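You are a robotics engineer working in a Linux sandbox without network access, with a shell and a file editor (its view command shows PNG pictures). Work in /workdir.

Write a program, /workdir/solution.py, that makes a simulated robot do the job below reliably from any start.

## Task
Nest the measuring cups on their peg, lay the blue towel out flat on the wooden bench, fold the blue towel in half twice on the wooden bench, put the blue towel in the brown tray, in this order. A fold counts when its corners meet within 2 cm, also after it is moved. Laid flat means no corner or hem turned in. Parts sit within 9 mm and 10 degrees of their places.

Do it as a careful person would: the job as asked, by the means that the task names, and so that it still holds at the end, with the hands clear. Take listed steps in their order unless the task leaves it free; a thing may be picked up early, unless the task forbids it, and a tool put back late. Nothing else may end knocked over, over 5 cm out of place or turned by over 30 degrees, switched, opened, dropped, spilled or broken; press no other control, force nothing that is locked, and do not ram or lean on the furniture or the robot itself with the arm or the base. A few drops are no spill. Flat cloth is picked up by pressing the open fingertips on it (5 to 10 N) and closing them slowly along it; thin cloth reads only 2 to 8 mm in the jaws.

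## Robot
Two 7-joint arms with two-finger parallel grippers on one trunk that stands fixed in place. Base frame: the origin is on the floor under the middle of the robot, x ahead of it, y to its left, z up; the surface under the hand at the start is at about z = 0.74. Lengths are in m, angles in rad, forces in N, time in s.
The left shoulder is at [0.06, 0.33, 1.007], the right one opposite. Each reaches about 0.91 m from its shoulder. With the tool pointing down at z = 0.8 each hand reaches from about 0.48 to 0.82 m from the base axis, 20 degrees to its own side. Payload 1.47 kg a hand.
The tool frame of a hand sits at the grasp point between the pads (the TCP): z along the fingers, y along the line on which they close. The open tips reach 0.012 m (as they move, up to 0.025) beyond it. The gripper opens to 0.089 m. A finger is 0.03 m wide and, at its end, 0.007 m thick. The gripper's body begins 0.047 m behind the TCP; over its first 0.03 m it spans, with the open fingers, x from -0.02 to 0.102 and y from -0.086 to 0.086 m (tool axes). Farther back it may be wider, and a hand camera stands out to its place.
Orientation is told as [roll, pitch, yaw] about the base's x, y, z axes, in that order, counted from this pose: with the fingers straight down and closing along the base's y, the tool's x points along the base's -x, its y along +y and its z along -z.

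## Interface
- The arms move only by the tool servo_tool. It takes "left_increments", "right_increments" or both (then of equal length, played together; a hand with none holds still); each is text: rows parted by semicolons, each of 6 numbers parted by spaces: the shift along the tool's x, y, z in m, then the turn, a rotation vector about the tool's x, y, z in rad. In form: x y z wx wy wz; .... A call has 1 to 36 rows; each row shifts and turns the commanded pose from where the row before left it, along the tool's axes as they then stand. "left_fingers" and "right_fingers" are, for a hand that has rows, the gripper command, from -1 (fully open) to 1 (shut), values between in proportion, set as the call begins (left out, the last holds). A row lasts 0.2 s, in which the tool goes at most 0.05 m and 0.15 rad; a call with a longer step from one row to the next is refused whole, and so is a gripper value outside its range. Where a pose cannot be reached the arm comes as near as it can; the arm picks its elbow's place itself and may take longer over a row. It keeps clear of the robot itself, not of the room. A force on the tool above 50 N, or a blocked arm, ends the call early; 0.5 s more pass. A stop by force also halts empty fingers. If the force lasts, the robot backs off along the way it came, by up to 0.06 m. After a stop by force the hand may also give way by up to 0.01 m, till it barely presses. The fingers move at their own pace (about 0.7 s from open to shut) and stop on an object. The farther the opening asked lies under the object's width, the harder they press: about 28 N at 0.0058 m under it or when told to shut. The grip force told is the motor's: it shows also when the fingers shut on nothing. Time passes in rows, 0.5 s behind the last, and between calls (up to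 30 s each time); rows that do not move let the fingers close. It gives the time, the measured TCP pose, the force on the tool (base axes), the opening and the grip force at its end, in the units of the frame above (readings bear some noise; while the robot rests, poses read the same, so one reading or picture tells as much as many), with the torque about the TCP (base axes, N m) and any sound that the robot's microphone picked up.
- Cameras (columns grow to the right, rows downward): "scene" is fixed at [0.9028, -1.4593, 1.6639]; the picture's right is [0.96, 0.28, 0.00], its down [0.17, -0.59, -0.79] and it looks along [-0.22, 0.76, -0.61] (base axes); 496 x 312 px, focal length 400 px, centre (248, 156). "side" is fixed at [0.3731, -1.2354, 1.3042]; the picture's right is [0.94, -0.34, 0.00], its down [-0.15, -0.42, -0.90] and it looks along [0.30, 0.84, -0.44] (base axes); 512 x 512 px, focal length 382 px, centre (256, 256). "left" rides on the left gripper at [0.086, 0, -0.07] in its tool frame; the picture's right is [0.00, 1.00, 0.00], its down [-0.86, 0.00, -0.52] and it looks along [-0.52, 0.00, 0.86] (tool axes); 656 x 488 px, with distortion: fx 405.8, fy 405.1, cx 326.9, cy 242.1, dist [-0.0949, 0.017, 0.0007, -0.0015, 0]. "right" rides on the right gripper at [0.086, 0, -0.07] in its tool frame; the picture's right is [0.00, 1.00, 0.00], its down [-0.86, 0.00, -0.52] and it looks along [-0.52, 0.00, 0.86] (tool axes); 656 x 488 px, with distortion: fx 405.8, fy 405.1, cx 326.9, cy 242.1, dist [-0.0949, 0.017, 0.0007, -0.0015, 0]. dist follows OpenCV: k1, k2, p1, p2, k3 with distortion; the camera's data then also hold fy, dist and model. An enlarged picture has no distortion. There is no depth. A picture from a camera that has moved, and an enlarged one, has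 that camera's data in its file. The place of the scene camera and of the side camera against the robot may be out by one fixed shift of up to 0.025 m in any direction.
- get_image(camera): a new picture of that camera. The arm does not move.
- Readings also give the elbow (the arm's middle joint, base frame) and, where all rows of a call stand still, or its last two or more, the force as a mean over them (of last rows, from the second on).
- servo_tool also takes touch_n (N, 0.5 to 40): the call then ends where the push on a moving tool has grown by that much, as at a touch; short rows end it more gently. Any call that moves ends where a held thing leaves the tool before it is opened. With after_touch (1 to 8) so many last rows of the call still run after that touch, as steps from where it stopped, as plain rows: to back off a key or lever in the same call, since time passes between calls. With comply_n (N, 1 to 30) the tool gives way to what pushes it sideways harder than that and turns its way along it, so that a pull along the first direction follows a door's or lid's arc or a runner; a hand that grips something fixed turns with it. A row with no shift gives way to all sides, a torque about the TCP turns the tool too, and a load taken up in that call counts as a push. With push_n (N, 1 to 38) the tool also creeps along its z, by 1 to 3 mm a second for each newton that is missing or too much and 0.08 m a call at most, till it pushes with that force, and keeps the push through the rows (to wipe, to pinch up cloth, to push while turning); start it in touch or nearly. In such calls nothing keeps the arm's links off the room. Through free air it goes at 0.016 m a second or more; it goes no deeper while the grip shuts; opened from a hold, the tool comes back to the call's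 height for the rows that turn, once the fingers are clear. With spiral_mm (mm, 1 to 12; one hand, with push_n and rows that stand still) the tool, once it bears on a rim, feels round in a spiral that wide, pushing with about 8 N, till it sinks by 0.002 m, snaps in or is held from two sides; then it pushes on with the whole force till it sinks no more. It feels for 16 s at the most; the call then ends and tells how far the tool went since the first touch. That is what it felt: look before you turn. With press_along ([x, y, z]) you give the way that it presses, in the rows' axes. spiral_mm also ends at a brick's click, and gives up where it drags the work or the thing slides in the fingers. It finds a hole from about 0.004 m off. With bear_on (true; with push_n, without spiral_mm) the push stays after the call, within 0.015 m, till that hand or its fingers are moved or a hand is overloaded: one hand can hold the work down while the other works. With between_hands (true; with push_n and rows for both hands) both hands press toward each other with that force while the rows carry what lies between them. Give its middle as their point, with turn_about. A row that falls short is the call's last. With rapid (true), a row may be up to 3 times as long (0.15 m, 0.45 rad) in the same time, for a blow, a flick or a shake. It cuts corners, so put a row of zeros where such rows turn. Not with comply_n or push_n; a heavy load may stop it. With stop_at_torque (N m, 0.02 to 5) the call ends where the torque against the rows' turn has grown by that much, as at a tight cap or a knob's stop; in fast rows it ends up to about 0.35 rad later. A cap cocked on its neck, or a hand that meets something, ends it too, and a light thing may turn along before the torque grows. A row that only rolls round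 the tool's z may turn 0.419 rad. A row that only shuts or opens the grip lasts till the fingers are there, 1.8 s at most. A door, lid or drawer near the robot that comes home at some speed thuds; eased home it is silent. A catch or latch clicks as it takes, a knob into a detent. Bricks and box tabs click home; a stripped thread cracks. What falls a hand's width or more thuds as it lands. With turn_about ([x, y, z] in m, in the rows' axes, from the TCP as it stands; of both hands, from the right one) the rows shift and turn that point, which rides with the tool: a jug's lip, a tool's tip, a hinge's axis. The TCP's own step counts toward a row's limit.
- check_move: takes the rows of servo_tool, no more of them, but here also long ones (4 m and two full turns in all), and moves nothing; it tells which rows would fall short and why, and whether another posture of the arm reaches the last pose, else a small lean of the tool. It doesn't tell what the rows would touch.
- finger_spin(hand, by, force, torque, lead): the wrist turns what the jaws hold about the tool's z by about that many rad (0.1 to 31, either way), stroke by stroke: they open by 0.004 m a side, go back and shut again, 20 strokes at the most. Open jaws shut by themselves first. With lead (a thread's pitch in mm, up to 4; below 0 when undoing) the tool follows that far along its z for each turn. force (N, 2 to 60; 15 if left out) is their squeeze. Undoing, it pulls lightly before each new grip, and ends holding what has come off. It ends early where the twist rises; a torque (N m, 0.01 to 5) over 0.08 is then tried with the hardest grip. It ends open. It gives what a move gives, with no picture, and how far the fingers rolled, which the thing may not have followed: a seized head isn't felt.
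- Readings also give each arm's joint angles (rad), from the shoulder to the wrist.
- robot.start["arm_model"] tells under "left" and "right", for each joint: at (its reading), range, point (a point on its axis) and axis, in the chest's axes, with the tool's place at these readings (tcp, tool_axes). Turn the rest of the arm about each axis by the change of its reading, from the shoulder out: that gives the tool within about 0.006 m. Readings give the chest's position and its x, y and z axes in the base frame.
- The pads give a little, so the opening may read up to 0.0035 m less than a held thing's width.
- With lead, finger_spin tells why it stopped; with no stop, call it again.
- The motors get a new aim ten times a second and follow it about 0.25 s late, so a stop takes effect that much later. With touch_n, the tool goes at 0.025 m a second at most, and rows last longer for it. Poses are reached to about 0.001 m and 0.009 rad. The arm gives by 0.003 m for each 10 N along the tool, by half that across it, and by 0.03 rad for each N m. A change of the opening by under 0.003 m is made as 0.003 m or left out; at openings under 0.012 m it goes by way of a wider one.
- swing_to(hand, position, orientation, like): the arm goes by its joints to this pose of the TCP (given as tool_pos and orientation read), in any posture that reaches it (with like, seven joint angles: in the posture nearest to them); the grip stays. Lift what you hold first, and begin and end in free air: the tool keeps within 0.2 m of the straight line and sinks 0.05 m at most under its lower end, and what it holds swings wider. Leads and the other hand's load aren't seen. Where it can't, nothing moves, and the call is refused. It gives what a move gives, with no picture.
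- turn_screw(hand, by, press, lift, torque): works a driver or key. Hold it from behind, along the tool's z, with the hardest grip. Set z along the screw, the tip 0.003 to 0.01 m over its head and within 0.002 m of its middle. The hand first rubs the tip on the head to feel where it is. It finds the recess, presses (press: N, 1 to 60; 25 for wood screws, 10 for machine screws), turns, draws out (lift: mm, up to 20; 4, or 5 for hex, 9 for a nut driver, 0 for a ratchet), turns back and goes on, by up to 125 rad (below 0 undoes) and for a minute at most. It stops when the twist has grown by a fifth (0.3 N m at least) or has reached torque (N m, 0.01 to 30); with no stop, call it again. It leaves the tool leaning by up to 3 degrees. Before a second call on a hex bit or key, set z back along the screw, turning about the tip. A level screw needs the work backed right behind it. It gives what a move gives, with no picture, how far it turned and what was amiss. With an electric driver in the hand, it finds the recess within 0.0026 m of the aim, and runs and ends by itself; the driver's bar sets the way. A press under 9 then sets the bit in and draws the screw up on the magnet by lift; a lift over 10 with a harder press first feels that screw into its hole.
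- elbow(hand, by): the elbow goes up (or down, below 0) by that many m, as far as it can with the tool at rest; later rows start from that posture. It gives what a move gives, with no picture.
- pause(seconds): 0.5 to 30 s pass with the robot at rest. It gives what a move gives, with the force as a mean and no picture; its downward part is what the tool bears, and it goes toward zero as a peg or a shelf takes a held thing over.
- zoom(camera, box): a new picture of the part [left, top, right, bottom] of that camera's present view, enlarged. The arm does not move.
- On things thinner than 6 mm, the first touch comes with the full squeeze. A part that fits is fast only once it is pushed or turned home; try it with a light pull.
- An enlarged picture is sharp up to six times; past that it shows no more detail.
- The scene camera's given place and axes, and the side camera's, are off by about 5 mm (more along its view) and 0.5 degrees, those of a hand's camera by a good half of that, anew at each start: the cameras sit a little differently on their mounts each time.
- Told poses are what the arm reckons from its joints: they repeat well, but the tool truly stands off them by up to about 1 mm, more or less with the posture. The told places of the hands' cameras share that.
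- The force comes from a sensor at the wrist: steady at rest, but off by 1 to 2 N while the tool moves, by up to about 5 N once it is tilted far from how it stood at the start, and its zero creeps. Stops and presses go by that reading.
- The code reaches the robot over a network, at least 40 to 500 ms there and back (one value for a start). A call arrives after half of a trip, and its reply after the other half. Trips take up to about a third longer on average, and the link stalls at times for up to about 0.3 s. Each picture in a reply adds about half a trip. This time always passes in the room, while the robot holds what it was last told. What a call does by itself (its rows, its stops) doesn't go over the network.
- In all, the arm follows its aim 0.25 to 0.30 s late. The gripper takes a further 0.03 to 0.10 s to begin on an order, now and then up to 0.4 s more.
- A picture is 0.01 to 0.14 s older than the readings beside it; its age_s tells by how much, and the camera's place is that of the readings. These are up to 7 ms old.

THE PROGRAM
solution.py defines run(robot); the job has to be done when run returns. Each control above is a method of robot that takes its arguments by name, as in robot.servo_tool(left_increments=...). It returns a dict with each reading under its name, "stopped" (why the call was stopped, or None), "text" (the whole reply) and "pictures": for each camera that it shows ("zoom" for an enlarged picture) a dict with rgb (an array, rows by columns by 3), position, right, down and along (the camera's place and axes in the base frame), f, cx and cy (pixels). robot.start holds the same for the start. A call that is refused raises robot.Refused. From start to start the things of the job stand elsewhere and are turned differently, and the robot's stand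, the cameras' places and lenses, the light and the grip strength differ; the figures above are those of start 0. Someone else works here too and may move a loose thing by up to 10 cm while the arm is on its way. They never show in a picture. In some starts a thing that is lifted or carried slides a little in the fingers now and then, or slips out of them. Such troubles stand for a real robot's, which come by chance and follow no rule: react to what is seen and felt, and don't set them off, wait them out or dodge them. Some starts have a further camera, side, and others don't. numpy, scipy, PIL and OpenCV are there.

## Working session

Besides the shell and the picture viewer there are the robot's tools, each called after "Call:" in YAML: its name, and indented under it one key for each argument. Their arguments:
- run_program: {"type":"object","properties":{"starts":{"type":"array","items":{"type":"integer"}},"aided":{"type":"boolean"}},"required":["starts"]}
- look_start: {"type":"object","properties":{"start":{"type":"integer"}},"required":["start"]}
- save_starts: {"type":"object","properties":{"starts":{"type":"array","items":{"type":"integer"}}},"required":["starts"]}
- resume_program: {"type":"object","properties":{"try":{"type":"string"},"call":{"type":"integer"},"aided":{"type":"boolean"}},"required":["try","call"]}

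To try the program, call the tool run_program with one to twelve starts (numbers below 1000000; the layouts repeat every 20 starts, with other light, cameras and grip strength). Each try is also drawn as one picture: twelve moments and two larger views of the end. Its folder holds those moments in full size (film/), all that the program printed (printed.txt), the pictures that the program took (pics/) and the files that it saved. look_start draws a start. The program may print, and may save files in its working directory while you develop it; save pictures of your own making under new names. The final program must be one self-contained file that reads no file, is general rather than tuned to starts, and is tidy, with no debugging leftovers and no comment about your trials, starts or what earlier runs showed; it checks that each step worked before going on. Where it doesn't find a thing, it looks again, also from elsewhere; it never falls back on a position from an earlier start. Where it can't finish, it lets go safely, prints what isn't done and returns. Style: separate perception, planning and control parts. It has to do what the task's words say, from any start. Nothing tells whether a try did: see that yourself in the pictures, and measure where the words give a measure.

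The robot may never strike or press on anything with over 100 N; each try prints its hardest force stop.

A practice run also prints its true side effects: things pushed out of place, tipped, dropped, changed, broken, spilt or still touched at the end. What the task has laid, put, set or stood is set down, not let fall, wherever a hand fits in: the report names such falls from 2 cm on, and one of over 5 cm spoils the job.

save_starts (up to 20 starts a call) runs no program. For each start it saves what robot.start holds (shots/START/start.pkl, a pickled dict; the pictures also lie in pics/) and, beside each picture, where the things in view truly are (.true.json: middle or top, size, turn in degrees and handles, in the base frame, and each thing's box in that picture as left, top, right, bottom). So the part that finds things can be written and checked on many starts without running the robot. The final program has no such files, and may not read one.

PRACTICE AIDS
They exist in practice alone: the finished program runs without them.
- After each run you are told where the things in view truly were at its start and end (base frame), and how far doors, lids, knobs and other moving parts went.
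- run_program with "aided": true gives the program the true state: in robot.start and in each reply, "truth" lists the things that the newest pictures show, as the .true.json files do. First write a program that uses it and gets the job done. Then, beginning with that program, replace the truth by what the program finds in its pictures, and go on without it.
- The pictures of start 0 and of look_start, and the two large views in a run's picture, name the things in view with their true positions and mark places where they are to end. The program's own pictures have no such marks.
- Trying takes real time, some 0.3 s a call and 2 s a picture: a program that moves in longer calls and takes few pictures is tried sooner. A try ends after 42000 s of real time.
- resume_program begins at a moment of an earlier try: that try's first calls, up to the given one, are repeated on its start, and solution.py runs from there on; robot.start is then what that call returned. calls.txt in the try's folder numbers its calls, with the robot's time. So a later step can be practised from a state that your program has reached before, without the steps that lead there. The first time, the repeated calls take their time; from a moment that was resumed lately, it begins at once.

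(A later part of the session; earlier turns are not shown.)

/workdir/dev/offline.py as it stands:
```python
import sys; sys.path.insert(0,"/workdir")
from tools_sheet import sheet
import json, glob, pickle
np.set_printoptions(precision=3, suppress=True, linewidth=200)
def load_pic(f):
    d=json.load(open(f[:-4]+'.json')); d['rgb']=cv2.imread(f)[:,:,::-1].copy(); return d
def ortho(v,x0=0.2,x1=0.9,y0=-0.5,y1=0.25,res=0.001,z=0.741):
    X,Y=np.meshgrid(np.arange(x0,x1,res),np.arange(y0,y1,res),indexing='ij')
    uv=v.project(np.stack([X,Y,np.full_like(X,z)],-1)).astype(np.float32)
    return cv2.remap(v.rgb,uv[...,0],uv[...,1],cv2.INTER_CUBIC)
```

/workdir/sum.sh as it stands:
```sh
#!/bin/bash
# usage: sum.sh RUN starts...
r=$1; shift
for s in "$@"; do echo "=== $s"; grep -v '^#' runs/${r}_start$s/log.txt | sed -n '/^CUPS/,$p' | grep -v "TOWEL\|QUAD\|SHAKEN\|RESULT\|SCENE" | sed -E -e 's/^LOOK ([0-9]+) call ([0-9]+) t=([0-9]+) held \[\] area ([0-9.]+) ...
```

```bash
cd /workdir && cat src/60* && ./sum.sh 032 0 1 2 3 4 5 2>/dev/null | head -120
```

```text
# ----------------------------------------------------------------------------
# Control: the cups
# ----------------------------------------------------------------------------
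class CupJob:
    """Finds the cups and sets them one by one into the biggest, their holes over its peg."""

    HAND = "left"
    SEARCH = [(0.7, 0.25), (0.5, 0.1), (0.42, 0.3), (0.55, 0.45)]

    def __init__(self, arms, eyes, views):
        self.arms, self.eyes, self.model = arms, eyes, arms.model[self.HAND]
        found = [cup for cup in (find_cup(name, views) for name in CUP_RADIUS) if cup]
        if found:
            refine_mount(eyes.mounts[self.HAND], views, found)
        self.cups = {name: find_cup(name, views) for name in CUP_RADIUS}
        self.board = find_board(views)
        self.nested = {}  # the poses of the cups in the nest, in the frame of the biggest
        self.hold, self.held_parts = None, []

    def run(self):
        """True once all the cups are nested."""
        done = all(any(self.nest(name) for _ in range(6)) for name in INNER_CUPS)
        self.rise()
        return done

    def nest(self, name):
        if not ((self.cups[PEG_CUP] or self.locate(PEG_CUP)) and self.locate(name)):
            return False
        cup = self.cups[name]
        if np.linalg.norm((cup.pose.place - self.cups[PEG_CUP].pose.place)[:2]) < 0.02 and self.check(name):
            return True
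        if cup.tilt > LYING:
            self.stand_up(name)
            return False
        hold = self.choose(name, handle_holds(name), self.seat(name))
        if hold is None:
            self.move_clear(name, rim_holds(name))
        if hold is None or not self.pick(name, hold):
            return False
        if self.insert(name):
            return self.check(name)
        self.set_down(name)
        return False

    def seat(self, name):
        return seat_of(name, self.cups[PEG_CUP], [Pose(), *self.nested.values()][-1])

    def others(self, name):
        return [cup for cup in self.cups.values() if cup and cup.name != name]

    # Looking

    def rise(self):
        low = CARRY_Z + 0.04 - self.arms.place(self.HAND)[2]
        if low > 0.002:
            self.arms.shift({self.HAND: low * UP}, speed=0.12)

    def look_from(self, pose):
        self.rise()
        if self.hold:
            self.arms.travel({self.HAND: pose})
        else:
            self.arms.reach({self.HAND: pose}, {self.HAND: FULL_OPENING})
        view = self.eyes.look(self.HAND)
        view.hide([view.tool.apply(part) for part in self.held_parts if self.hold])
        return view

    def close_up(self, cup):
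        middle, along = cup.pose.apply([0.025, 0, 0]), heading(cup.pose.axes[:, 0])
        around = min((wrap(along + half - self.model.azimuth(middle)) for half in (0, np.pi)), key=abs)
        return self.look_from(plan_view(self.model, middle, 0.25, around))

    def note(self, cup):
        """Keeps a cup's pose. The nest goes with the biggest cup, whose sightings are averaged while they agree."""
        old, self.cups[cup.name] = self.cups[cup.name], cup
        if cup.name == PEG_CUP:
            if old and old.pose.distance_to(cup.pose) < 0.002 and old.pose.angle_to(cup.pose) < 0.025:
                cup.pose = old.pose.toward(cup.pose, 0.5)
            self.cups.update({name: Cup(name, cup.pose * local) for name, local in self.nested.items()})

    def refit(self, name, view):
        """Fits a cup where it was last seen; False if the view does not show it there."""
        if name == PEG_CUP:
            cup = fit_peg_cup(self.cups[name].pose, view, [self.cups[inner] for inner in self.nested])
        else:
            cup = fit_cup(name, self.cups[name].pose, [view])
        log('  refit', name, report(self.arms.robot, cup))
        if cup.share > SEEN:
            self.note(cup)
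        return cup.share > SEEN

    def search(self, name):
        """Looks for a cup from higher up, first where it was last seen and then all about; the nest by its top cup."""
        top, local = [(name, Pose()), *(self.nested.items() if name == PEG_CUP else [])][-1]
        views = []
        for place in [cup.pose.place for cup in [self.cups[name]] if cup] + self.SEARCH:
            views.append(self.look_from(plan_view(self.model, at_height(place, BENCH_Z), 0.45, lean=0.37)))
            cup = find_cup(top, views[-2:])
            log('  search', top, cup and report(self.arms.robot, cup))
            if cup:
                self.note(Cup(name, cup.pose * local.inverse(), cup.share))
                return True
        return False

    def locate(self, name):
        """Sees a cup from close by; False if it is nowhere to be found."""
        for _ in range(3):
            if self.cups[name] and self.refit(name, self.close_up(self.cups[name])):
                return True
            if not self.search(name):
                break
        return False

    def see_held(self, name):
        """Finds how the cup now lies in the fingers; gives the view with that cup hidden, or None if it is lost."""
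        if not self.holds():
            return None
        view = self.eyes.look(self.HAND)
        tool = view.tool
        cup = fit_cup(name, tool * self.hold.tool.inverse(), [view], (40, 25, 15, 8, 4), NEAR)
        log('  held', name, 'change', (cup.pose.inverse() * tool).offset_from(self.hold.tool) * 1000, report(self.arms.robot, cup))
        if cup.share > SEEN:
            self.hold = Hold(cup.pose.inverse() * tool, self.hold.width)
        self.held_parts = [self.hold.tool.inverse().apply(part) for part in cup_parts(name)]
        view.hide(cup.parts())
        self.cups[name] = Cup(name, Pose(at_height(cup.pose.place, BENCH_Z + CUP_HEIGHT + 0.006), cup.pose.axes))
        return view

    def check(self, name):
        """Looks whether a cup sits in its place in the nest."""
        view = self.close_up(self.cups[PEG_CUP])
        cup = fit_cup(name, self.seat(name), [view], (5, 3), NEAR, nested=True)
        peg_cup = fit_peg_cup(self.cups[PEG_CUP].pose, view, [cup] + [self.cups[inner] for inner in self.nested])
        log('  check', report(self.arms.robot, peg_cup), '\n       ', report(self.arms.robot, cup), '\n        local', (peg_cup.pose.inverse() * cup.pose).offset_from(Pose()) * 1000, is_seated(cup, peg_cup), peg_shows(view, peg_cup))
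        if peg_cup.share < SEEN:
            self.locate(PEG_CUP)
        if peg_cup.share < SEEN or not (is_seated(cup, peg_cup) and peg_shows(view, peg_cup)):
            return False
        self.nested[name] = peg_cup.pose.inverse() * cup.pose
        self.note(peg_cup)
        return True

    # Handling

    def holds(self):
        if self.hold and abs(self.arms.opening(self.HAND) - self.hold.width) > min(0.005, 0.8 * self.hold.width):
            self.let_go()
        return self.hold is not None

    def let_go(self, by=0.012):
        self.arms.grip({self.HAND: self.hold.width + by})
        self.hold = None

    def stand_up(self, name):
        """Takes a cup that lies on its side across its body and sets it down upright."""
        middle = self.cups[name].pose.apply([0.02, 0, -CUP_HEIGHT / 2])
        views = [self.look_from(plan_view(self.model, middle, 0.28, around)) for around in (-1.6, 0.0, 1.6)]
        self.cups[name] = fit_cup(name, self.cups[name].pose, views, (16, 12, 8, 5, 3))
        log('  lying', report(self.arms.robot, self.cups[name]))
        self.move_clear(name, body_holds(name))

    def move_clear(self, name, holds):
        """Takes a cup by the best of these holds and stands it where its handle is free."""
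        hold = self.choose(name, holds)
        if hold and self.pick(name, hold):
            self.set_down(name)

    def choose(self, name, holds, goal=None):
        hold = plan_hold(self.model, self.cups[name], holds, self.others(name), self.board, goal)
        log('  hold', hold and (hold.tool.place, hold.tool.axes[:, 0], hold.tool.axes[:, 2], self.model.posture(self.cups[name].pose * hold.tool)))
        return hold

    def pick(self, name, hold):
        """Takes a cup and lifts it; True if it is in the hand."""
        before = self.cups[name].pose * hold.tool * APPROACH
        if not self.arms.reach({self.HAND: Pose(at_height(before.place, max(before.place[2], CARRY_Z + 0.03)), before.axes)}, {self.HAND: hold.opening}):
            return False
        self.arms.move(self.HAND, before)
        cup = self.cups[name]
        if cup.tilt < LYING:
            cup = fit_cup(name, cup.pose, [self.eyes.look(self.HAND)], (16, 10, 6, 3), NEAR)
        log('  pregrasp', name, report(self.arms.robot, cup))
        if cup.share < SEEN or cup.pose.distance_to(self.cups[name].pose) > 0.008:
            return False
        tool = cup.pose * hold.tool
        self.arms.follow({self.HAND: [tool * Pose([0, 0, -0.03]), tool]}, speed=0.05, touch_n=4)
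        if self.arms.pose(self.HAND).distance_to(tool) > 0.005:
            self.arms.move(self.HAND, before)
            return False
        self.arms.grip({self.HAND: hold.width - 0.008})
        self.hold = hold
        if self.holds():
            self.arms.follow({self.HAND: plan_lift(cup, hold, self.others(name), self.board)}, speed=0.08)
        return self.holds()

    def insert(self, name):
        """Carries the cup in the hand to the nest and lets it go just over its seat."""
        def tool_at(height):
            return self.seat(name) * Pose(height * UP) * self.hold.tool

        clear = CUP_HEIGHT + 0.004
        for _ in range(4):
            view = self.see_held(name)
            if view is None:
                return False
            aim = plan_aim(self.model, view, tool_at(clear), self.cups[PEG_CUP])
            self.arms.travel({self.HAND: aim}, speed=0.2)
            view = self.see_held(name)
            if view is None:
                return False
            if not self.refit(PEG_CUP, view):
                self.search(PEG_CUP)
                continue
            self.arms.follow({self.HAND: [tool_at(clear + 0.025), tool_at(clear)]}, speed=0.12)
            if self.see_held(name) is None:
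                return False
            down = tool_at(release_height(self.hold))
            if self.arms.follow({self.HAND: [tool_at(clear), tool_at(0.025)]}, speed=0.03, touch_n=2.5):
                self.arms.move(self.HAND, down, speed=0.03, touch_n=2.5)
            if self.holds() and self.arms.pose(self.HAND).distance_to(down) > 0.005:
                self.arms.shift({self.HAND: 0.06 * UP}, speed=0.08)
                continue
            if self.hold:
                self.let_go()
            self.cups[name] = Cup(name, self.seat(name))
            return True
        return False

    def set_down(self, name):
        """Stands the cup in the hand, if there is one, on a free part of the board."""
        if self.see_held(name) is None:
            return
        pose = self.board and plan_set_down(self.model, name, self.hold, self.others(name), self.board)
        tool = pose * self.hold.tool if pose else self.arms.pose(self.HAND).moved(-0.1 * UP)
        self.arms.shift({self.HAND: 0.04 * UP})
        self.arms.travel({self.HAND: tool.moved(0.11 * UP)}, speed=0.2)
        self.arms.follow({self.HAND: [tool.moved(0.02 * UP), tool.moved(-0.002 * UP)]}, touch_n=2)
        if self.holds():
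            self.cups[name] = Cup(name, self.arms.pose(self.HAND) * self.hold.tool.inverse())
            self.let_go(SLACK_OPENING)
            self.arms.move(self.HAND, self.arms.pose(self.HAND) * Pose([0, 0, -0.06]), speed=0.08)
=== 0
CUPS True STYLE {'slant': 1, 'flap': 0.025, 'side_flap': 0.025, 'iron': True, 'shake': False, 'fold1': (0.046, 8)
L1 c121 t183 open 0.22  blind [0.99] f [-1, -1] P 0.0108/0.0036 S0.318
L2 c136 t221 open 0.44  edge [0.01] f [1, 1] P 0.0036/0.0024 S0.194
L3 c157 t264 open 0.76  edge [-0.16] f [-1, -1] P 0.002/0.0
L4 c166 t286 open 0.75  edge [-0.1] f [-1, -1] P 0.0027/0.0012 S0.248
L5 c187 t329 open 0.68  edge [-0.13] f [-1, -1] P 0.002/0.0027 S0.241
L6 c208 t375 open 0.72  edge [0.05] f [1, 1] P 0.0/0.0024
L7 c217 t396 open 0.76  edge [0.02] f [-1, -1] P 0.0032/0.0027 S0.187
L8 c238 t441 open 0.65  edge [-0.02] f [1, 1] P 0.0024/0.0027 S0.253
L9 c259 t486 open 0.72  edge [-0.15] f [-1, -1] P 0.0027/0.0032 S0.227
L10 c282 t535 open 0.76  edge [-0.13] f [1, 1] P 0.0027/0.0027 S0.246
L11 c303 t581 open 0.76  edge [-0.16] f [-1, -1] P 0.0016/0.0
L12 c312 t604 open 0.73 

=== 1
CUPS True STYLE {'slant': 0, 'flap': 0.022, 'side_flap': 0.02, 'iron': True, 'shake': True, 'fold1': (0.046, 8)
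L1 c92 t150 open 0.29  blind [1.06] f [-1, -1] P 0.0023/0.0053 S0.331
L2 c109 t204 open 0.46  hem [-1.] f [1, 1] P 0.0023/0.0034 S0.257
L3 c130 t255 open 0.7  hem [-1.] f [-1, -1] P 0.0027/0.0046 S0.244
L4 c154 t308 open 0.83  hem [-1.] f [1, 1] P 0.0023/0.0
L5 c163 t331 open 0.83  hem [-1.] f [1, 1] P 0.003/0.003 S0.314
L6 c184 t377 open 0.92  hem [-1.] f [-1, -1] P 0.0027/0.0027 S0.306
L7 c205 t426 open 0.92   CORNERS [[-3, 6, 0], [3, 8, 0], [1, -2, 0], [3, 2, 9]] near [0, 3]  hem [-1.] f [1, 1] P 0.0023/0.0
L8 c214 t448 open 0.93   CORNERS [[3, 12, 0], [2, 10, 0], [1, 0, 1], [5, -5, 10]] near [0, 3]  hem [-1.] f [1, 1] P 0.0027/0.0023 S0.306
L9 c235 t493 open 0.89  hem [-1.] f [-1, -1] P 0.003/0.003 S0.305
L10 c261 t552 open 0.9  hem [-1.] f [1, 1] P 0.0019/0.0015 S0.316
L11 c276 t586 open 0.19 

=== 2
CUPS False STYLE {'slant': 0, 'flap': 0.045, 'side_flap': 0.02, 'iron': True, 'shake': True, 'fold1': (0.046, 8)
L1 c69 t121 open 0.27  blind [0.87] f [-1, -1] P 0.0028/0.0044 S0.332
L2 c84 t161 open 0.48  edge [0.13] f [1, 1] P 0.0023/0.0023 S0.192
L3 c107 t210 open 0.64  blind [0.67] f [1, 1] P 0.0/0.0028
L4 c116 t235 open 0.62  blind [0.76] f [-1, -1] P 0.0028/0.0037 S0.272
L5 c131 t278 open 0.58  hem [-1.] f [1, 1] P 0.0021/0.0023 S0.266
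L6 c144 t309 open 0.19  blind [1.3] f [1, 1] P 0.0039/0.0032 S0.166
L7 c159 t351 open 0.64  hem [-1.] f [-1, -1] P 0.0028/0.0023 S0.314
L8 c180 t396 open 0.75  edge [-0.14] f [-1, -1] P 0.0/0.0
L9 c190 t424 open 0.75  edge [-0.14] f [-1, -1] P 0.0/0.0
L10 c201 t456 open 0.75  edge [-0.11] f [-1, -1] P 0.0/0.0016
L11 c212 t490 open 0.75  edge [-0.1] f [-1, -1] P 0.0/0.0
L12 c223 t526 open 0.75  edge [-0.08] f [-1, -1] P 0.0023/0.0
L13 c234 t560 open 0.74 

=== 3

=== 4
CUPS True STYLE {'slant': 1, 'flap': 0.025, 'side_flap': 0.025, 'iron': True, 'shake': True, 'fold1': (0.046, 8)
L1 c90 t149 open 0.26  trail (0.41 -0.10) #1@17   PINCH {'right': 0.0029
L2 c105 t182 open 0.25  blind [0.79] f [-1, -1] P 0.0021/0.0047 S0.215
L3 c120 t225 open 0.35  edge [0.23] f [1, 1] P 0.0084/0.0036 S0.332
L4 c143 t278 open 0.6  edge [-0.17] f [-1, -1] P 0.0021/0.0
L5 c152 t301 open 0.6  edge [-0.09] f [-1, -1] P 0.0029/0.0029 S0.247
L6 c176 t353 open 0.63  hem [-1.] f [1, 1] P 0.0021/0.0029 S0.228
L7 c197 t402 open 0.9   CORNERS [[4, 0, 0], [-1, 0, 0], [-25, 33, 1], [40, 40, 28]] near [1, 2]  edge [-0.16] f [1, 1] P 0.0004/0.0025
L8 c206 t424 open 0.91   CORNERS [[12, 2, 0], [0, -3, 0], [-18, 20, 1], [43, 43, 26]] near [1, 2]  hem [-1.] f [1, 1] P 0.0029/0.0025 S0.266
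L9 c227 t469 open 0.92   CORNERS [[10, 0, 0], [15, 17, 4], [-9, 8, 6], [34, 39, 29]] near [1, 2]  hem [-1.] f [1, 1] P 0.0032/0.0029 S0.269
L10 c248 t515 open 0.94   CORNERS [[6, 9, 0], [16, 3, 2], [2, 32, 0], [34, 32, 30]] near [1, 2]  hem [-1.] f [1, 1] P 0.0029/0.0029 S0.256
L11 c271 t566 open 0.94   CORNERS [[7, 1, 0], [0, -9, 0], [-2, 22, 0], [34, 37, 30]] near [1, 2]  fold 0.046 8 P 0.0029/0.0029
L12 c288 t603 open 0.53 ERR fold1 pairs [-45.  22.  -4.] [-26.  50.  34.] max4 356 flat4 356 top 0.775 [[-42, 167, 0], [3, 145, 4], [32, -181, 0], [6, -131, 34]]  fold 0.084 10 P 0.004/0.004
L13 c308 t644 open 0.28 ERR fold2 pairs [-34.   6.  -2.] [ 25. -62.   0.] max4 68 flat4 68 top 0.771 [[-13, 19, 1], [21, 12, 3], [-17, 16, 0], [8, -46, 0]]  carry [ 0.482 -0.125] [ 0.447 -0.894]   PINCH 0.0025
L14 c319 t661 open 0.28 ERR tray pairs [-20.  -1.  -2.] [ 22. -63.   0.] max4 67 flat4 67 top 0.768 [[-2, 12, 2], [18, 13, 4], [-20, 19, 0], [2, -44, 0]] 

=== 5
CUPS True STYLE {'slant': 0, 'flap': 0.022, 'side_flap': 0.02, 'iron': True, 'shake': True, 'fold1': (0.046, 8)
L1 c105 t171 open 0.29  trail (0.47 0.10) #2@45 P 0.0023
L2 c123 t210 open 0.27  blind [0.76] f [1, 1] P 0.0035/0.0012
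L3 c132 t230 open 0.23  blind [0.72] f [1, 1] P 0.0029/0.0116 S0.159
L4 c147 t264 open 0.5  blind [0.78] f [1, 1] P 0.0032/0.0064 S0.177
L5 c162 t303 open 0.54  edge [-0.15] f [-1, -1] P 0.0009/0.0029 S0.331
L6 c185 t352 open 0.35  blind [0.83] f [-1, -1] P 0.0029/0.0023 S0.243
L7 c200 t399 open 0.56  blind [0.8] f [1, 1] P 0.0/0.0049
L8 c209 t420 open 0.58  blind [0.72] f [1, 1] P 0.0029/0.0133 S0.269
L9 c222 t452 open 0.2  blind [1.37] f [-1, -1] P 0.0043/0.0035 S0.288
L10 c237 t495 open 0.42  edge [-0.12] f [1, 1] P 0.0/0.0032
L11 c246 t517 open 0.42  edge [-0.13] f [1, 1] P 0.0/0.0043
L12 c255 t539 open 0.41  edge [-0.1] f [1, 1] P 0.0023/0.0043 S0.168
L13 c278 t585 open 0.49  hem [-1.] f [1, 1] P 0.0032/0.0023 S0.3
L14 c299 t628 open 0.91   CORNERS [[16, -2, 0], [6, -3, 0], [5, 7, 0], [1, 22, 0]] near [0, 3]  fold 0.046 8 P 0.0023/0.0029
L15 c316 t665 open 0.54 ERR fold1 pairs [  4. -46.  -3.] [ 62. -45.  12.] max4 379 flat4 379 top 0.758 [[55, -177, 0], [51, -131, 3], [-84, 176, 0], [-22, 131, 12]]  fold 0.084 10 P 0.0043/0.0035
L16 c336 t709 open 0.27 ERR fold2 pairs [-25.  47.   1.] [ 66. -52.  10.] max4 85 flat4 84 top 0.767 [[-6, 28, 1], [19, -19, 0], [-40, 22, 5], [26, -30, 15]]  carry [ 0.478 -0.106] [ 0.368 -0.93 ]   PINCH 0.0041
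L17 c351 t734 open 0.28 ERR tray pairs [-13.  65.   2.] [ 41. -61.  13.] max4 76 flat4 75 top 0.774 [[2, 38, 8], [15, -27, 6], [-28, 25, 8], [13, -36, 21]] 
```

```bash
cd /workdir && ls runs | sed 's/_start.*//' | sort | uniq -c | tr '\n' ' '; echo; for f in runs/0{2[6-9],3*}_start*/log.txt; do if grep -q '^ERR' $f; then echo "== $f"; grep -E '^ERR|ACTION (fold|carry)|PINCH' $f | sed -n '/ACTION fold/,$p' | sed -E "s/\{'left': //; s/, 'right'://; s/\}//" | tr '\n' '|' | sed 's/|ACTION/\nACTION/g' | cut -c1-230; echo; fi; done
```

```text
      1 002       6 003       3 004       6 005       6 006       1 007       2 008      12 009       3 010       6 011       1 012       8 013       8 014      12 015       8 016       1 017       1 018       1 019       1 020       1 021       1 022       1 023       1 024       1 025       1 026       1 027       1 028       1 029       4 030      12 031      12 032 
== runs/026_start5/log.txt

== runs/027_start5/log.txt

== runs/028_start5/log.txt

== runs/029_start5/log.txt

== runs/030_start1/log.txt
ACTION fold [ 0.476 -0.067] [-0.98  -0.199]|  PINCH 0.0023 0.003|ERR fold1 pairs [-5. 12. -1.] [-10.   2.  -7.] max4 331 flat4 330 top 0.763 [[-33, 164, 0], [-28, 152, 1], [36, -159, 15], [26, -157, 8]]
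ACTION fold [ 0.459 -0.041] [ 0.42  -0.908]|  PINCH 0.0023 0.0027|ERR fold2 pairs [-66.  38.   0.] [-141. -109.  -14.] max4 179 flat4 178 top 0.783 [[-24, 61, 0], [42, 23, 0], [62, 13, 14], [-79, -96, 0]]
ACTION carry [ 0.495 -0.107] [ 0.316 -0.949]|  PINCH 0.0019|ERR tray pairs [-64.  36.   0.] [-138. -115.  -15.] max4 180 flat4 180 top 0.782 [[-24, 59, 0], [40, 23, 0], [60, 16, 15], [-78, -99, 0]]|

== runs/030_start5/log.txt
ACTION fold [ 0.477 -0.087] [-0.955 -0.296]|  PINCH 0.0032 0.0023|ERR fold1 pairs [ 10. -17. -15.] [ -7. -35.  -1.] max4 343 flat4 343 top 0.757 [[54, -159, 1], [44, -143, 16], [-45, 168, 1], [-52, 134, 0]]
ACTION fold [ 0.449 -0.041] [ 0.42  -0.908]|  PINCH 0.0055 0.0023|ERR fold2 pairs [-6. 39.  0.] [ -4.  -8. -20.] max4 52 flat4 41 top 0.773 [[3, 12, 0], [9, -27, 0], [-4, 12, 32], [-8, 4, 12]]
ACTION carry [ 0.484 -0.105] [ 0.366 -0.931]|  PINCH 0.0035|ERR tray pairs [-3. 12. -2.] [ -7.  -5. -25.] max4 29 flat4 18 top 0.781 [[4, 5, 13], [7, -7, 15], [-3, 4, 40], [-10, -1, 15]]|

== runs/032_start13/log.txt
ACTION fold 0.046 8|  PINCH 0.0032 0.0027|ERR fold1 pairs [37.  7. -8.] [38.  9. -2.] max4 342 flat4 342 top 0.75 [[69, -157, 1], [32, -164, 9], [-69, 156, 2], [-31, 165, 0]]
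ACTION fold 0.044 10|  PINCH 0.0027 0.0041|ERR fold2 pairs [37.  8. -7.] [39.  8. -2.] max4 337 flat4 337 top 0.749 [[70, -153, 1], [33, -161, 8], [-71, 153, 2], [-32, 161, 0]]
ACTION fold 0.084 10|  PINCH 0.0032 0.0041|ERR fold2 pairs [37. 10. -5.] [38.  7. -1.] max4 332 flat4 332 top 0.751 [[70, -150, 1], [33, -160, 6], [-71, 151, 1], [-33, 158, 0]]
ACTION fold 0.064 10|  PINCH 0.0032 0.0041|ERR fold2 pairs [38. 11. -4.] [40.  9. -2.] max4 308 flat4 308 top 0.771 [[72, -136, 1], [34, -147, 5], [-73, 136, 2], [-33, 146, 0]]
ACTION fold 0.044 10|  PINCH 0.0027 0.0041|ERR fold2 pairs [39. 11. -4.] [40.  9. -2.] max4 310 flat4 310 top 0.765 [[72, -136, 1], [33, -148, 5], [-72, 138, 2], [-32, 146, 0]]|

== runs/032_start15/log.txt
ACTION fold 0.046 8|  PINCH 0.0026 0.0033|ERR fold1 pairs [-5. 21. -6.] [-5. 12.  2.] max4 343 flat4 342 top 0.763 [[-54, 165, 11], [-49, 144, 17], [54, -160, 0], [49, -148, 2]]
ACTION fold 0.044 10|  PINCH 0.0026 0.004|ERR fold2 pairs [-9. 25. -5.] [-3.  0.  0.] max4 334 flat4 334 top 0.76 [[-55, 164, 11], [-46, 139, 16], [52, -152, 0], [49, -152, 0]]
ACTION fold 0.084 10|  PINCH 0.0076 0.004|ERR fold2 pairs [-5. 28.  0.] [-14.   9.   3.] max4 30 flat4 28 top 0.765 [[-2, 10, 15], [3, -18, 15], [7, -1, 0], [-7, 8, 3]]
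ACTION carry [ 0.484 -0.106] [ 0.38  -0.925]|  PINCH 0.002|ERR tray pairs [-3. 34. -8.] [-15.   9.   3.] max4 37 flat4 34 top 0.773 [[-1, 12, 14], [2, -22, 22], [8, 0, 0], [-7, 9, 3]]|

== runs/032_start4/log.txt
ACTION fold 0.046 8|  PINCH 0.0029 0.0029|ERR fold1 pairs [-45.  22.  -4.] [-26.  50.  34.] max4 356 flat4 356 top 0.775 [[-42, 167, 0], [3, 145, 4], [32, -181, 0], [6, -131, 34]]
ACTION fold 0.084 10|  PINCH 0.004 0.004|ERR fold2 pairs [-34.   6.  -2.] [ 25. -62.   0.] max4 68 flat4 68 top 0.771 [[-13, 19, 1], [21, 12, 3], [-17, 16, 0], [8, -46, 0]]
ACTION carry [ 0.482 -0.125] [ 0.447 -0.894]|  PINCH 0.0025|ERR tray pairs [-20.  -1.  -2.] [ 22. -63.   0.] max4 67 flat4 67 top 0.768 [[-2, 12, 2], [18, 13, 4], [-20, 19, 0], [2, -44, 0]]|

== runs/032_start5/log.txt
ACTION fold 0.046 8|  PINCH 0.0023 0.0029|ERR fold1 pairs [  4. -46.  -3.] [ 62. -45.  12.] max4 379 flat4 379 top 0.758 [[55, -177, 0], [51, -131, 3], [-84, 176, 0], [-22, 131, 12]]
ACTION fold 0.084 10|  PINCH 0.0043 0.0035|ERR fold2 pairs [-25.  47.   1.] [ 66. -52.  10.] max4 85 flat4 84 top 0.767 [[-6, 28, 1], [19, -19, 0], [-40, 22, 5], [26, -30, 15]]
ACTION carry [ 0.478 -0.106] [ 0.368 -0.93 ]|  PINCH 0.0041|ERR tray pairs [-13.  65.   2.] [ 41. -61.  13.] max4 76 flat4 75 top 0.774 [[2, 38, 8], [15, -27, 6], [-28, 25, 8], [13, -36, 21]]|

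== runs/032_start7/log.txt
ACTION fold 0.046 8|  PINCH 0.0033 0.003|ERR fold1 pairs [  8. -14.  -3.] [ -5. -15. -14.] max4 329 flat4 328 top 0.767 [[51, -157, 0], [43, -143, 3], [-45, 157, 26], [-50, 142, 12]]
ACTION fold 0.084 10|  PINCH 0.0048 0.0044|ERR fold2 pairs [-7. 43.  0.] [ -3.  -5. -19.] max4 44 flat4 44 top 0.771 [[-7, 18, 0], [0, -24, 0], [6, 6, 23], [3, 1, 4]]
ACTION carry [ 0.478 -0.152] [ 0.407 -0.913]|  PINCH 0.0115|ERR tray pairs [-6. 21. 14.] [ -4.   6. -14.] max4 38 flat4 37 top 0.773 [[-3, 22, 22], [3, 1, 8], [2, -15, 28], [-2, -9, 14]]|

== runs/032_start8/log.txt
ACTION fold 0.064 10|  PINCH 0.0065 0.0032|ERR fold2 pairs [-152. -133.    3.] [ 61. -25.   0.] max4 281 flat4 281 top 0.771 [[5, -52, 8], [157, 81, 5], [-111, -2, 0], [-50, -27, 0]]|

== runs/032_start9/log.txt
ACTION fold 0.046 8|  PINCH 0.0028 0.0032|ERR fold1 pairs [-40.   4.  -7.] [-44.   2.   0.] max4 338 flat4 338 top 0.754 [[-22, 168, 0], [18, 164, 7], [23, -167, 0], [-21, -165, 0]]
ACTION fold 0.064 10|  PINCH 0.0024 0.004|ERR fold2 pairs [-41.   4.  -7.] [-45.   4.   0.] max4 333 flat4 333 top 0.773 [[-22, 165, 0], [18, 161, 7], [24, -165, 0], [-20, -161, 0]]
ACTION fold 0.044 10|  PINCH 0.0032 0.0052|ERR fold2 pairs [-40.   8.  -7.] [-46.  -2.   0.] max4 322 flat4 322 top 0.769 [[-22, 162, 0], [18, 154, 7], [24, -157, 0], [-22, -159, 0]]
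ACTION fold 0.084 10|  PINCH 0.0036 0.004|ERR fold2 pairs [-26.   7.  -4.] [-62.  -2.   3.] max4 62 flat4 62 top 0.772 [[-21, 3, 5], [5, -4, 9], [39, 2, 0], [-23, 0, 3]]|
```

```bash
cd /workdir && ls dev; ls runs | head -70 | tr '\n' ' '
```

```text
base.py
callpic.py
colours.py
colours2.py
cupdata.py
dbg.py
dups.py
exp1.py
exp2.py
exp3.py
exp4.py
exp5.py
exp6.py
exp_common.py
fake.py
fit_dims.py
fit_fingers.py
fsheet.py
kin.py
offline.py
old_control.py
proto_fold.py
queue.json
run_cups.py
run_e1.py
run_e2.py
run_e3.py
run_e4.py
run_e5.py
run_t1.py
run_t2.py
run_t3.py
run_t4.py
stack.py
t1.py
t2.py
t3.py
t4.py
t5.py
t6.py
t7.py
t8.py
t9.py
test_cups.py
test_grasp.py
test_mount.py
test_mount2.py
test_rect.py
towel_dbg.py
towelviz.py
truth.py
wsheet.py
zoommap.py
002_start0 003_start0 003_start1 003_start2 003_start3 003_start4 003_start5 004_start0 004_start1 004_start3 005_start0 005_start1 005_start2 005_start5 005_start6 005_start8 006_start0 006_start12 006_start2 006_start5 006_start6 006_start7 007_start1 008_start0 008_start9 009_start1 009_start10 009_start11 009_start14 009_start15 009_start16 009_start18 009_start19 009_start3 009_start4 009_start6 009_start9 010_start0 010_start1 010_start10 011_start0 011_start10 011_start2 011_start3 011_start5 011_start9 012_start0 013_start10 013_start11 013_start12 013_start4 013_start6 013_start7 013_start8 013_start9 014_start10 014_start13 014_start14 014_start15 014_start17 014_start19 014_start4 014_start7 015_start1 015_start10 015_start11 015_start14 015_start15 015_start16 015_start18 
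```

```bash
cd /workdir && for s in 13 9 1; do echo == $s; grep -E "QUAD|^ACTION|CORNERS" runs/032_start$s/log.txt | cut -c1-200 | head -32; done; cat dev/zoommap.py | head -30
```

```text
== 13
ACTION trail (0.40 -0.00) #1@15
ACTION blind [0.72] best 0.72 ['(0.59 -0.07) #1@65', '(0.46 -0.14) #0@38'] faces [1, 1] took 0.3
ACTION edge [-0.15] best -0.15 ['(0.63 -0.05) #1@39', '(0.43 -0.19) #0@106'] faces [-1, -1] took 0.1
  QUAD sides [0.342 0.398 0.319 0.434] gaps [33.  4.  1. 27.] len [317 333 335 335 336 334 330 325 317 302] wid [418 423 428 428 418 409 391 404 411 421]
ACTION edge [-0.17] best -0.17 ['(0.36 0.07) #2@42', '(0.34 -0.16) #3@130'] faces [1, 1] took 0.1
ACTION hem [-1.] best -1.00 ['(0.36 0.04) #2@43', '(0.63 0.04) #1@42'] faces [-1, -1] took 0.1
  QUAD sides [0.405 0.338 0.412 0.338] gaps [5. 5. 6. 3.] len [406 406 406 406 408 408 408 410 408 410] wid [342 336 338 337 338 338 338 338 338 336]
  CORNERS [[4, 3, 0], [-5, 4, 0], [-1, 6, 0], [5, 1, 0]] near [0, 3]
ACTION hem [-1.] best -1.00 ['(0.41 0.05) #3@44', '(0.41 -0.25) #0@45'] faces [1, 1] took 0.1
  QUAD sides [0.422 0.338 0.423 0.338] gaps [5. 1. 3. 3.] len [422 422 422 422 423 424 422 424 422 422] wid [338 338 338 340 336 336 338 338 338 344]
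  CORNERS [[1, 1, 0], [-1, 1, 0], [1, 3, 0], [0, 1, 0]] near [0, 3]
ACTION hem [-1.] best -1.00 ['(0.65 0.05) #2@47', '(0.65 -0.25) #1@49'] faces [-1, -1] took 0.0
  QUAD sides [0.412 0.34  0.416 0.34 ] gaps [6. 3. 4. 5.] len [412 414 414 414 414 416 414 414 416 414] wid [345 340 340 338 340 338 340 340 340 340]
  CORNERS [[3, 1, 0], [-1, 3, 0], [-1, 6, 0], [1, 2, 0]] near [0, 3]
ACTION hem [-1.] best -1.00 ['(0.40 0.05) #3@48', '(0.40 -0.25) #0@46'] faces [1, 1] took 0.1
  QUAD sides [0.417 0.34  0.409 0.336] gaps [6. 5. 1. 2.] len [416 416 414 414 414 414 414 410 410 410] wid [336 338 336 338 336 338 336 340 340 346]
  CORNERS [[1, 1, 2], [1, 0, 3], [1, 4, 0], [0, 6, 0]] near [0, 3]
ACTION hem [-1.] best -1.00 ['(0.65 0.04) #2@47', '(0.63 -0.26) #1@48'] faces [-1, -1] took 0.0
  QUAD sides [0.432 0.344 0.408 0.336] gaps [10.  7.  3.  6.] len [430 428 424 424 422 420 416 413 412 408] wid [320 337 339 339 339 340 340 340 342 348]
  CORNERS [[1, 2, 0], [4, 1, 0], [5, 6, 0], [-3, 7, 0]] near [0, 3]
ACTION hem [-1.] best -1.00 ['(0.66 0.04) #2@43', '(0.63 -0.26) #1@44'] faces [-1, -1] took 0.0
  QUAD sides [0.414 0.341 0.401 0.339] gaps [6. 5. 4. 7.] len [410 410 410 412 410 410 407 404 404 400] wid [344 341 339 341 339 339 341 341 339 339]
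  CORNERS [[2, 1, 0], [2, 3, 0], [5, 1, 0], [3, 4, 0]] near [0, 3]
ACTION hem [-1.] best -1.00 ['(0.41 0.02) #3@45', '(0.44 -0.28) #0@47'] faces [1, 1] took 0.1
  QUAD sides [0.417 0.34  0.423 0.34 ] gaps [3. 3. 3. 5.] len [420 418 418 418 420 422 422 422 422 422] wid [336 338 338 340 340 340 340 340 340 344]
  CORNERS [[1, 2, 0], [2, 5, 6], [0, 1, 0], [-2, 3, 0]] near [0, 3]
ACTION fold 0.046 8
  QUAD sides [0.249 0.34  0.248 0.34 ] gaps [6. 4. 3. 3.] len [249 249 248 249 249 250 249 248 249 247] wid [338 340 340 340 341 340 338 340 339 338]
ACTION fold 0.044 10
  QUAD sides [0.248 0.337 0.249 0.336] gaps [6. 3. 3. 3.] len [247 246 246 248 248 250 248 247 246 248] wid [334 336 336 337 337 337 336 338 337 338]
ACTION fold 0.084 10
  QUAD sides [0.248 0.338 0.248 0.331] gaps [5. 3. 4. 3.] len [248 246 246 249 249 249 247 248 247 248] wid [328 333 333 334 335 334 335 336 336 337]
== 9
ACTION blind [1.03] best 0.92 ['(0.47 0.01) #1@66', '(0.38 -0.13) #3@38'] faces [1, 1] took 1.2
ACTION edge [-0.11] best -0.11 ['(0.61 0.05) #1@31', '(0.60 -0.13) #0@95'] faces [-1, -1] took 0.1
ACTION blind [0.67] best 0.65 ['(0.41 0.06) #2@44', '(0.66 0.07) #1@24'] faces [-1, -1] took 2.5
ACTION hem [-1.] best -1.00 ['(0.36 0.09) #3@29', '(0.36 -0.20) #0@47'] faces [1, 1] took 0.1
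ACTION hem [-1.] best -1.00 ['(0.59 -0.18) #1@11', '(0.38 -0.19) #0@48'] faces [1, 1] took 0.2
ACTION edge [-0.01] best -0.01 ['(0.48 0.02) #2@29', '(0.51 -0.16) #3@26'] faces [-1, -1] took 0.0
  QUAD sides [0.323 0.417 0.334 0.415] gaps [12. 35. 14. 28.] len [298 318 326 330 330 331 334 332 328 316] wid [414 412 416 428 423 420 409 407 395 404]
ACTION blind [0.73] best 0.64 ['(0.77 0.05) #2@46', '(0.74 -0.23) #3@95'] faces [-1, -1] took 2.4
ACTION blind [0.72] best 0.63 ['(0.64 0.09) #2@44', '(0.64 -0.17) #3@81'] faces [-1, -1] took 0.2
ACTION edge [-0.1] best -1.00 ['(0.66 0.09) #2@38', '(0.65 -0.16) #3@91'] faces [-1, -1] took 0.1
ACTION hem [-1.] best -1.00 ['(0.40 0.11) #1@43', '(0.68 0.06) #2@43'] faces [-1, -1] took 0.1
  QUAD sides [0.407 0.338 0.422 0.329] gaps [22.  6. 17.  4.] len [402 408 410 412 418 418 420 418 416 417] wid [327 330 332 334 336 336 334 338 334 334]
  CORNERS [[2, 3, 0], [4, 31, 0], [5, -5, 0], [13, 17, 12]] near [0, 3]
ACTION hem [-1.] best -1.00 ['(0.41 0.11) #0@46', '(0.40 -0.19) #3@32'] faces [1, 1] took 0.1
  QUAD sides [0.441 0.323 0.433 0.344] gaps [13.  4.  2.  2.] len [438 438 440 438 438 438 436 436 433 433] wid [336 338 338 338 334 334 328 316 328 338]
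  CORNERS [[6, -6, 2], [2, 16, 10], [3, 0, 2], [4, -1, 8]] near [0, 3]
ACTION hem [-1.] best -1.00 ['(0.67 0.08) #1@44', '(0.65 -0.22) #2@47'] faces [-1, -1] took 0.1
  QUAD sides [0.415 0.335 0.411 0.341] gaps [24.  4.  7.  2.] len [406 414 414 414 416 414 414 414 412 411] wid [345 339 339 336 336 339 338 338 336 338]
  CORNERS [[4, 1, 4], [4, 36, 0], [1, 0, 2], [8, 6, 10]] near [0, 3]
ACTION fold 0.046 8
  QUAD sides [0.249 0.337 0.253 0.34 ] gaps [8. 1. 1. 4.] len [246 250 250 250 252 252 252 252 249 252] wid [336 336 342 339 338 340 338 338 338 342]
ACTION fold 0.064 10
  QUAD sides [0.252 0.283 0.251 0.342] gaps [19.  1.  2. 15.] len [247 251 250 250 246 246 248 250 251 249] wid [330 324 328 324 316 311 306 298 292 286]
ACTION fold 0.044 10
  QUAD sides [0.245 0.295 0.253 0.329] gaps [12.  2.  1. 12.] len [245 246 246 248 246 242 250 249 248 248] wid [316 314 322 320 316 312 310 302 300 298]
ACTION fold 0.084 10
  QUAD sides [0.25  0.176 0.252 0.181] gaps [30.  5.  3.  7.] len [223 258 257 255 254 252 250 249 248 251] wid [150 179 181 180 180 178 178 176 176 176]
== 1
ACTION blind [1.06] best 0.85 ['(0.50 0.07) #1@41', '(0.50 -0.09) #0@48'] faces [-1, -1] took 2.9
ACTION hem [-1.] best -1.00 ['(0.43 -0.17) #3@48', '(0.63 -0.27) #0@36'] faces [1, 1] took 0.1
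ACTION hem [-1.] best -1.00 ['(0.63 0.05) #2@46', '(0.60 -0.20) #1@46'] faces [-1, -1] took 0.1
ACTION hem [-1.] best -1.00 ['(0.42 0.09) #3@50', '(0.39 -0.20) #0@47'] faces [1, 1] took 0.1
ACTION hem [-1.] best -1.00 ['(0.42 0.10) #3@48', '(0.39 -0.19) #0@46'] faces [1, 1] took 0.1
  QUAD sides [0.394 0.322 0.432 0.34 ] gaps [7. 1. 1. 3.] len [395 399 404 408 412 416 419 421 423 427] wid [334 335 333 333 331 331 328 328 326 332]
ACTION hem [-1.] best -1.00 ['(0.61 0.13) #2@46', '(0.65 -0.16) #1@45'] faces [-1, -1] took 0.0
  QUAD sides [0.414 0.336 0.424 0.339] gaps [2. 8. 2. 5.] len [414 416 418 416 418 420 420 420 422 426] wid [346 338 338 336 338 336 338 336 336 336]
  CORNERS [[-3, 6, 0], [3, 8, 0], [1, -2, 0], [3, 2, 9]] near [0, 3]
ACTION hem [-1.] best -1.00 ['(0.41 0.09) #3@45', '(0.41 -0.20) #0@50'] faces [1, 1] took 0.1
  QUAD sides [0.409 0.334 0.434 0.343] gaps [3. 5. 9. 5.] len [412 414 416 420 420 422 424 426 430 429] wid [346 340 338 340 338 338 338 340 330 330]
  CORNERS [[3, 12, 0], [2, 10, 0], [1, 0, 1], [5, -5, 10]] near [0, 3]
ACTION hem [-1.] best -1.00 ['(0.42 0.10) #3@45', '(0.40 -0.20) #0@44'] faces [1, 1] took 0.1
  QUAD sides [0.41  0.333 0.395 0.341] gaps [3. 7. 1. 5.] len [412 411 406 404 400 400 400 397 397 403] wid [340 338 339 338 337 339 339 337 333 325]
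ACTION hem [-1.] best -1.00 ['(0.63 0.14) #2@49', '(0.67 -0.15) #1@45'] faces [-1, -1] took 0.0
  QUAD sides [0.396 0.335 0.415 0.335] gaps [1. 6. 6. 8.] len [396 398 402 403 406 407 408 410 412 410] wid [337 334 334 334 334 336 334 334 332 334]
ACTION hem [-1.] best -1.00 ['(0.42 0.10) #3@46', '(0.41 -0.19) #0@45'] faces [1, 1] took 0.1
# usage: zoommap.py cols half scale run_start:look[:x:y] ...   (enlarged plan views, no marks but the true corners)
import sys,os,re,ast,glob
os.chdir('/workdir/tmp'); exec(open('/workdir/solution.py').read()); exec(open('/workdir/dev/offline.py').read()); os.chdir('/workdir')
sys.path.insert(0,'/workdir'); from tools_sheet import sheet
def look_file(d,n):
    lines=open(f'runs/{d}/log.txt').read().split('\n'); k=0
    for l in lines:
        if 'get_image' in l: k+=1
        if l.startswith(f'LOOK {n} '): K=np.array(ast.literal_eval(l[l.rindex('[['):])); break
    return sorted(f for f in glob.glob(f'runs/{d}/pics/*.png') if not os.path.basename(f).startswith('000'))[k-1],K
if __name__=='__main__':
    cols,half,px=int(sys.argv[1]),float(sys.argv[2]),int(sys.argv[3]); ims=[];lab=[]
    for a in sys.argv[4:]:
        d,n,*c=a.split(':'); f,K=look_file(d.replace('s','_start'),int(n)); p=load_pic(f); cam=Camera(p,told_pose(p))
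        c=np.array(c,float) if len(c)==2 else K[[int(k) for k in c[0]],:2].mean(0) if c else K[:,:2].mean(0)
        g=Grid(2*half/px,c-half,c+half); im=sample(p['rgb'],cam.project(np.dstack([g.xy,np.full(g.xy.shape[:2],CLOTH_Z)])))[:px,:px,::-1].copy()
        for k,q in enumerate(K): cv2.circle(im,tuple(np.round(g.cells(q)).astype(int)),4,(255,0,255),1); cv2.putText(im,'%d:%d'%(k,round((q[2]-.741)*1000)),tuple(np.round(g.cells(q)).astype(int)+[6,-4]),0,0.4,(0,0,255),1)
        ims.append(im); lab.append(a)
    sheet(ims,cols,'tmp/a.png',1.0,lab)
```

```bash
cd /workdir && awk '/^LOOK 7 /,/^LOOK 8 /' runs/032_start13/log.txt | sed -E 's/ q\[[^]]*\]//g' | cut -c1-260; python3 dev/zoommap.py 4 0.08 400 032s13:7:0 032s13:7:3 032s13:8:1 032s13:8:2 032s13:9:0 032s13:9:3 032s13:10:1 032s13:10:2
```

```text
LOOK 7 call 201 t=390 held [] area 0.945 open 0.94 [('0.98', 'blue gap3 true#1 err [-2. -2.] z0.741'), ('0.97', 'blue gap3 true#2 err [-2.  4.] z0.741')] [[0.272, -0.27, 0.741], [0.694, -0.265, 0.741], [0.692, 0.069, 0.741], [0.271, 0.066, 0.741]]
  QUAD sides [0.422 0.338 0.423 0.338] gaps [5. 1. 3. 3.] len [422 422 422 422 423 424 422 424 422 422] wid [338 338 338 340 336 336 338 338 338 344]
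  CORNERS [[1, 1, 0], [-1, 1, 0], [1, 3, 0], [0, 1, 0]] near [0, 3]
RESULT flat False look 7 t 257.0
ACTION hem [-1.] best -1.00 ['(0.65 0.05) #2@47', '(0.65 -0.25) #1@49'] faces [-1, -1] took 0.0
#202 t=394.1 w=3 servo[12] right_fi=-0.04 left_fin=-0.04 l [0.648 0.053 0.875] [0.   0.   1.58] F[ 0.1 -0.1 -0.1] op0.0461/0 | r [ 0.649 -0.247  0.875] [-0.   -0.   -1.56] F[0.2 0.  0.1] op0.0461/0  
#203 t=396.5 w=5 servo[5]  l [0.648 0.052 0.771] [0.   0.   1.58] F[ 0.1 -0.1 -0.1] op0.0461/0 | r [ 0.649 -0.247  0.771] [ 0.    0.   -1.56] F[0.1 0.3 0.2] op0.0461/0  
#204 t=397.9 w=5 servo[4] push_n=7 left_fin=-0.04 right_fi=-0.04 l [0.65  0.051 0.765] [-0.    0.    1.58] F[-1.3  0.7  6.4] op0.0464/1 | r [ 0.649 -0.247  0.765] [ 0.    0.   -1.56] F[-0.8 -0.4  7.2] op0.0464/1  
#205 t=404.1 w=35 servo[4] push_n=7 left_fin=1.0 right_fi=1.0 l [0.651 0.051 0.767] [-0.01  0.    1.58] F[-0.9  0.4  8.5] op0.0027/6 | r [ 0.651 -0.246  0.767] [ 0.01 -0.   -1.56] F[ 1.5 -0.1  6.3] op0.0027/10  
#206 t=404.9 w=5 servo[1]  l [0.648 0.052 0.772] [-0.   -0.    1.58] F[ 0.2  0.  -0.1] op0.0027/6 | r [ 0.648 -0.247  0.773] [ 0.    0.   -1.56] F[ 0.2 -0.1  0. ] op0.0027/10  
  PINCH {'left': 0.0027, 'right': 0.0027}
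#207 t=408.8 w=22 servo[15]  l [0.381 0.032 1.289] [0.   0.   1.58] F[ 0.1  0.  -0.2] op0.0027/6 | r [ 0.382 -0.23   1.288] [ 0.   -0.   -1.56] F[ 0.7  0.1 -0.3] op0.0027/10  
#208 t=410.7 w=11 servo[7] touch_n=3 l [0.38  0.055 1.288] [0.   0.   1.58] F[-0.1 -0.7  0. ] op0.0027/7 | r [ 0.381 -0.253  1.288] [ 0.   -0.   -1.56] F[0.2 0.5 0.2] op0.0027/10 stopped in row 7 (left hand): the force on the tool changed by as much as was ask
  SPAN 0.308 of 0.331 [-0.1 -0.7  0. ] [0.2 0.5 0.2]
#209 get_image scene
   TOWEL open 0.07 top 1.279 [[0.383, -0.269, 0.863], [0.39, -0.27, 1.244], [0.387, 0.066, 1.246], [0.377, 0.066, 0.86]] {}
#210 t=414.4 w=18 servo[9] rapid=True l [0.38  0.054 1.288] [0.   0.   1.58] F[ 0.1 -0.4 -0.1] op0.0027/7 | r [ 0.381 -0.253  1.288] [ 0.   -0.   -1.56] F[0.1 0.3 0. ] op0.0027/10  
  SHAKEN
#211 get_image scene
   TOWEL open 0.05 top 1.28 [[0.383, -0.27, 0.863], [0.39, -0.27, 1.245], [0.388, 0.066, 1.247], [0.382, 0.066, 0.861]] {}
#212 t=420.3 w=31 servo[22]  l [0.707 0.052 0.8  ] [-0.    0.    1.58] F[ 0.   0.  -0.1] op0.0027/6 | r [ 0.705 -0.252  0.798] [-0.    0.   -1.56] F[0.1 0.2 0.2] op0.0027/10  
#213 t=422.5 w=12 servo[4]  l [0.679 0.051 0.771] [-0.    0.    1.58] F[0.1 0.2 0.8] op0.0027/7 | r [ 0.677 -0.252  0.771] [-0.    0.   -1.56] F[0.  0.3 1.1] op0.0027/10  
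#214 t=423.3 w=4 servo[1]  l [0.679 0.051 0.772] [-0.    0.    1.58] F[-0.1  0.2  0.5] op0.0027/6 | r [ 0.677 -0.252  0.771] [-0.    0.   -1.56] F[0.1 0.1 1. ] op0.0027/11  
#215 t=424.3 w=7 servo[2] push_n=6 left_fin=1.0 right_fi=1.0 l [0.679 0.051 0.769] [-0.    0.    1.58] F[-1.1  0.4  4.5] op0.0027/7 | r [ 0.677 -0.252  0.769] [-0.    0.   -1.56] F[-0.4  0.4  1.9] op0.0027/10  
#216 t=425.5 w=8 servo[3] push_n=6 l [0.713 0.051 0.769] [-0.    0.    1.58] F[-1.5  0.1  5.4] op0.0027/7 | r [ 0.712 -0.252  0.768] [ 0.    0.   -1.56] F[-0.7  0.2  4.7] op0.0027/10  
#217 t=426.5 w=6 servo[2] push_n=6 left_fin=0.53 right_fi=0.53 l [0.722 0.051 0.767] [-0.01  0.    1.58] F[-1.4 -0.6  4.7] op0.0216/0 | r [ 0.72  -0.252  0.767] [ 0.    0.   -1.56] F[-0.8 -0.1  5. ] op0.0213/0  
#218 t=427.8 w=7 servo[1] push_n=6 left_fin=0.17 right_fi=0.17 l [0.729 0.051 0.766] [-0.01  0.    1.58] F[-1.4 -0.2  5.2] op0.0367/1 | r [ 0.728 -0.252  0.766] [-0.   -0.   -1.55] F[-1.5  0.   6.3] op0.0367/0  
#219 t=429.1 w=5 servo[1] push_n=6 left_fin=-0.14 right_fi=-0.14 l [0.731 0.052 0.765] [-0.01  0.    1.58] F[-0.2 -0.3  4.5] op0.0508/0 | r [ 0.734 -0.252  0.764] [-0.   -0.   -1.55] F[-1.2  0.   5.5] op0.0512/1  
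#220 t=430.7 w=5 servo[3]  l [0.729 0.053 0.784] [0.   0.   1.58] F[0.  0.  0.1] op0.0508/0 | r [ 0.734 -0.252  0.805] [-0.   -0.   -1.55] F[0.2 0.2 0.1] op0.0508/0  
#221 t=432.5 w=2 servo[3]  l [0.728 0.053 0.832] [-0.01  0.    1.58] F[ 0.   0.  -0.1] op0.0508/0 | r [ 0.734 -0.252  0.87 ] [-0.   -0.   -1.55] F[ 0.5 -0.4  0.4] op0.0508/0  
#222 t=436.7 w=3 servo[12] right_fi=-1.0 left_fin=-1.0 l [0.362 0.401 1.081] [0.   0.   3.14] F[0.1 0.  0.1] op0.0887/0 | r [ 0.527 -0.153  1.223] [ 0.    0.38 -1.58] F[ 0.5 -0.1  0. ] op0.0887/0  
#223 get_image right
LOOK 8 call 223 t=437 held [] area 0.930 open 0.93 [('1.00', 'white gap3 true#0 err [-2.  0.] z0.741'), ('1.00', 'white gap4 true#3 err [-0.  3.] z0.741'), ('0.92', 'blue gap6 true#2 err [-1.  7.] z0.741')] [[0.362, -0.27, 0.741], [0.776, -0.268, 0.741], [0.77
```

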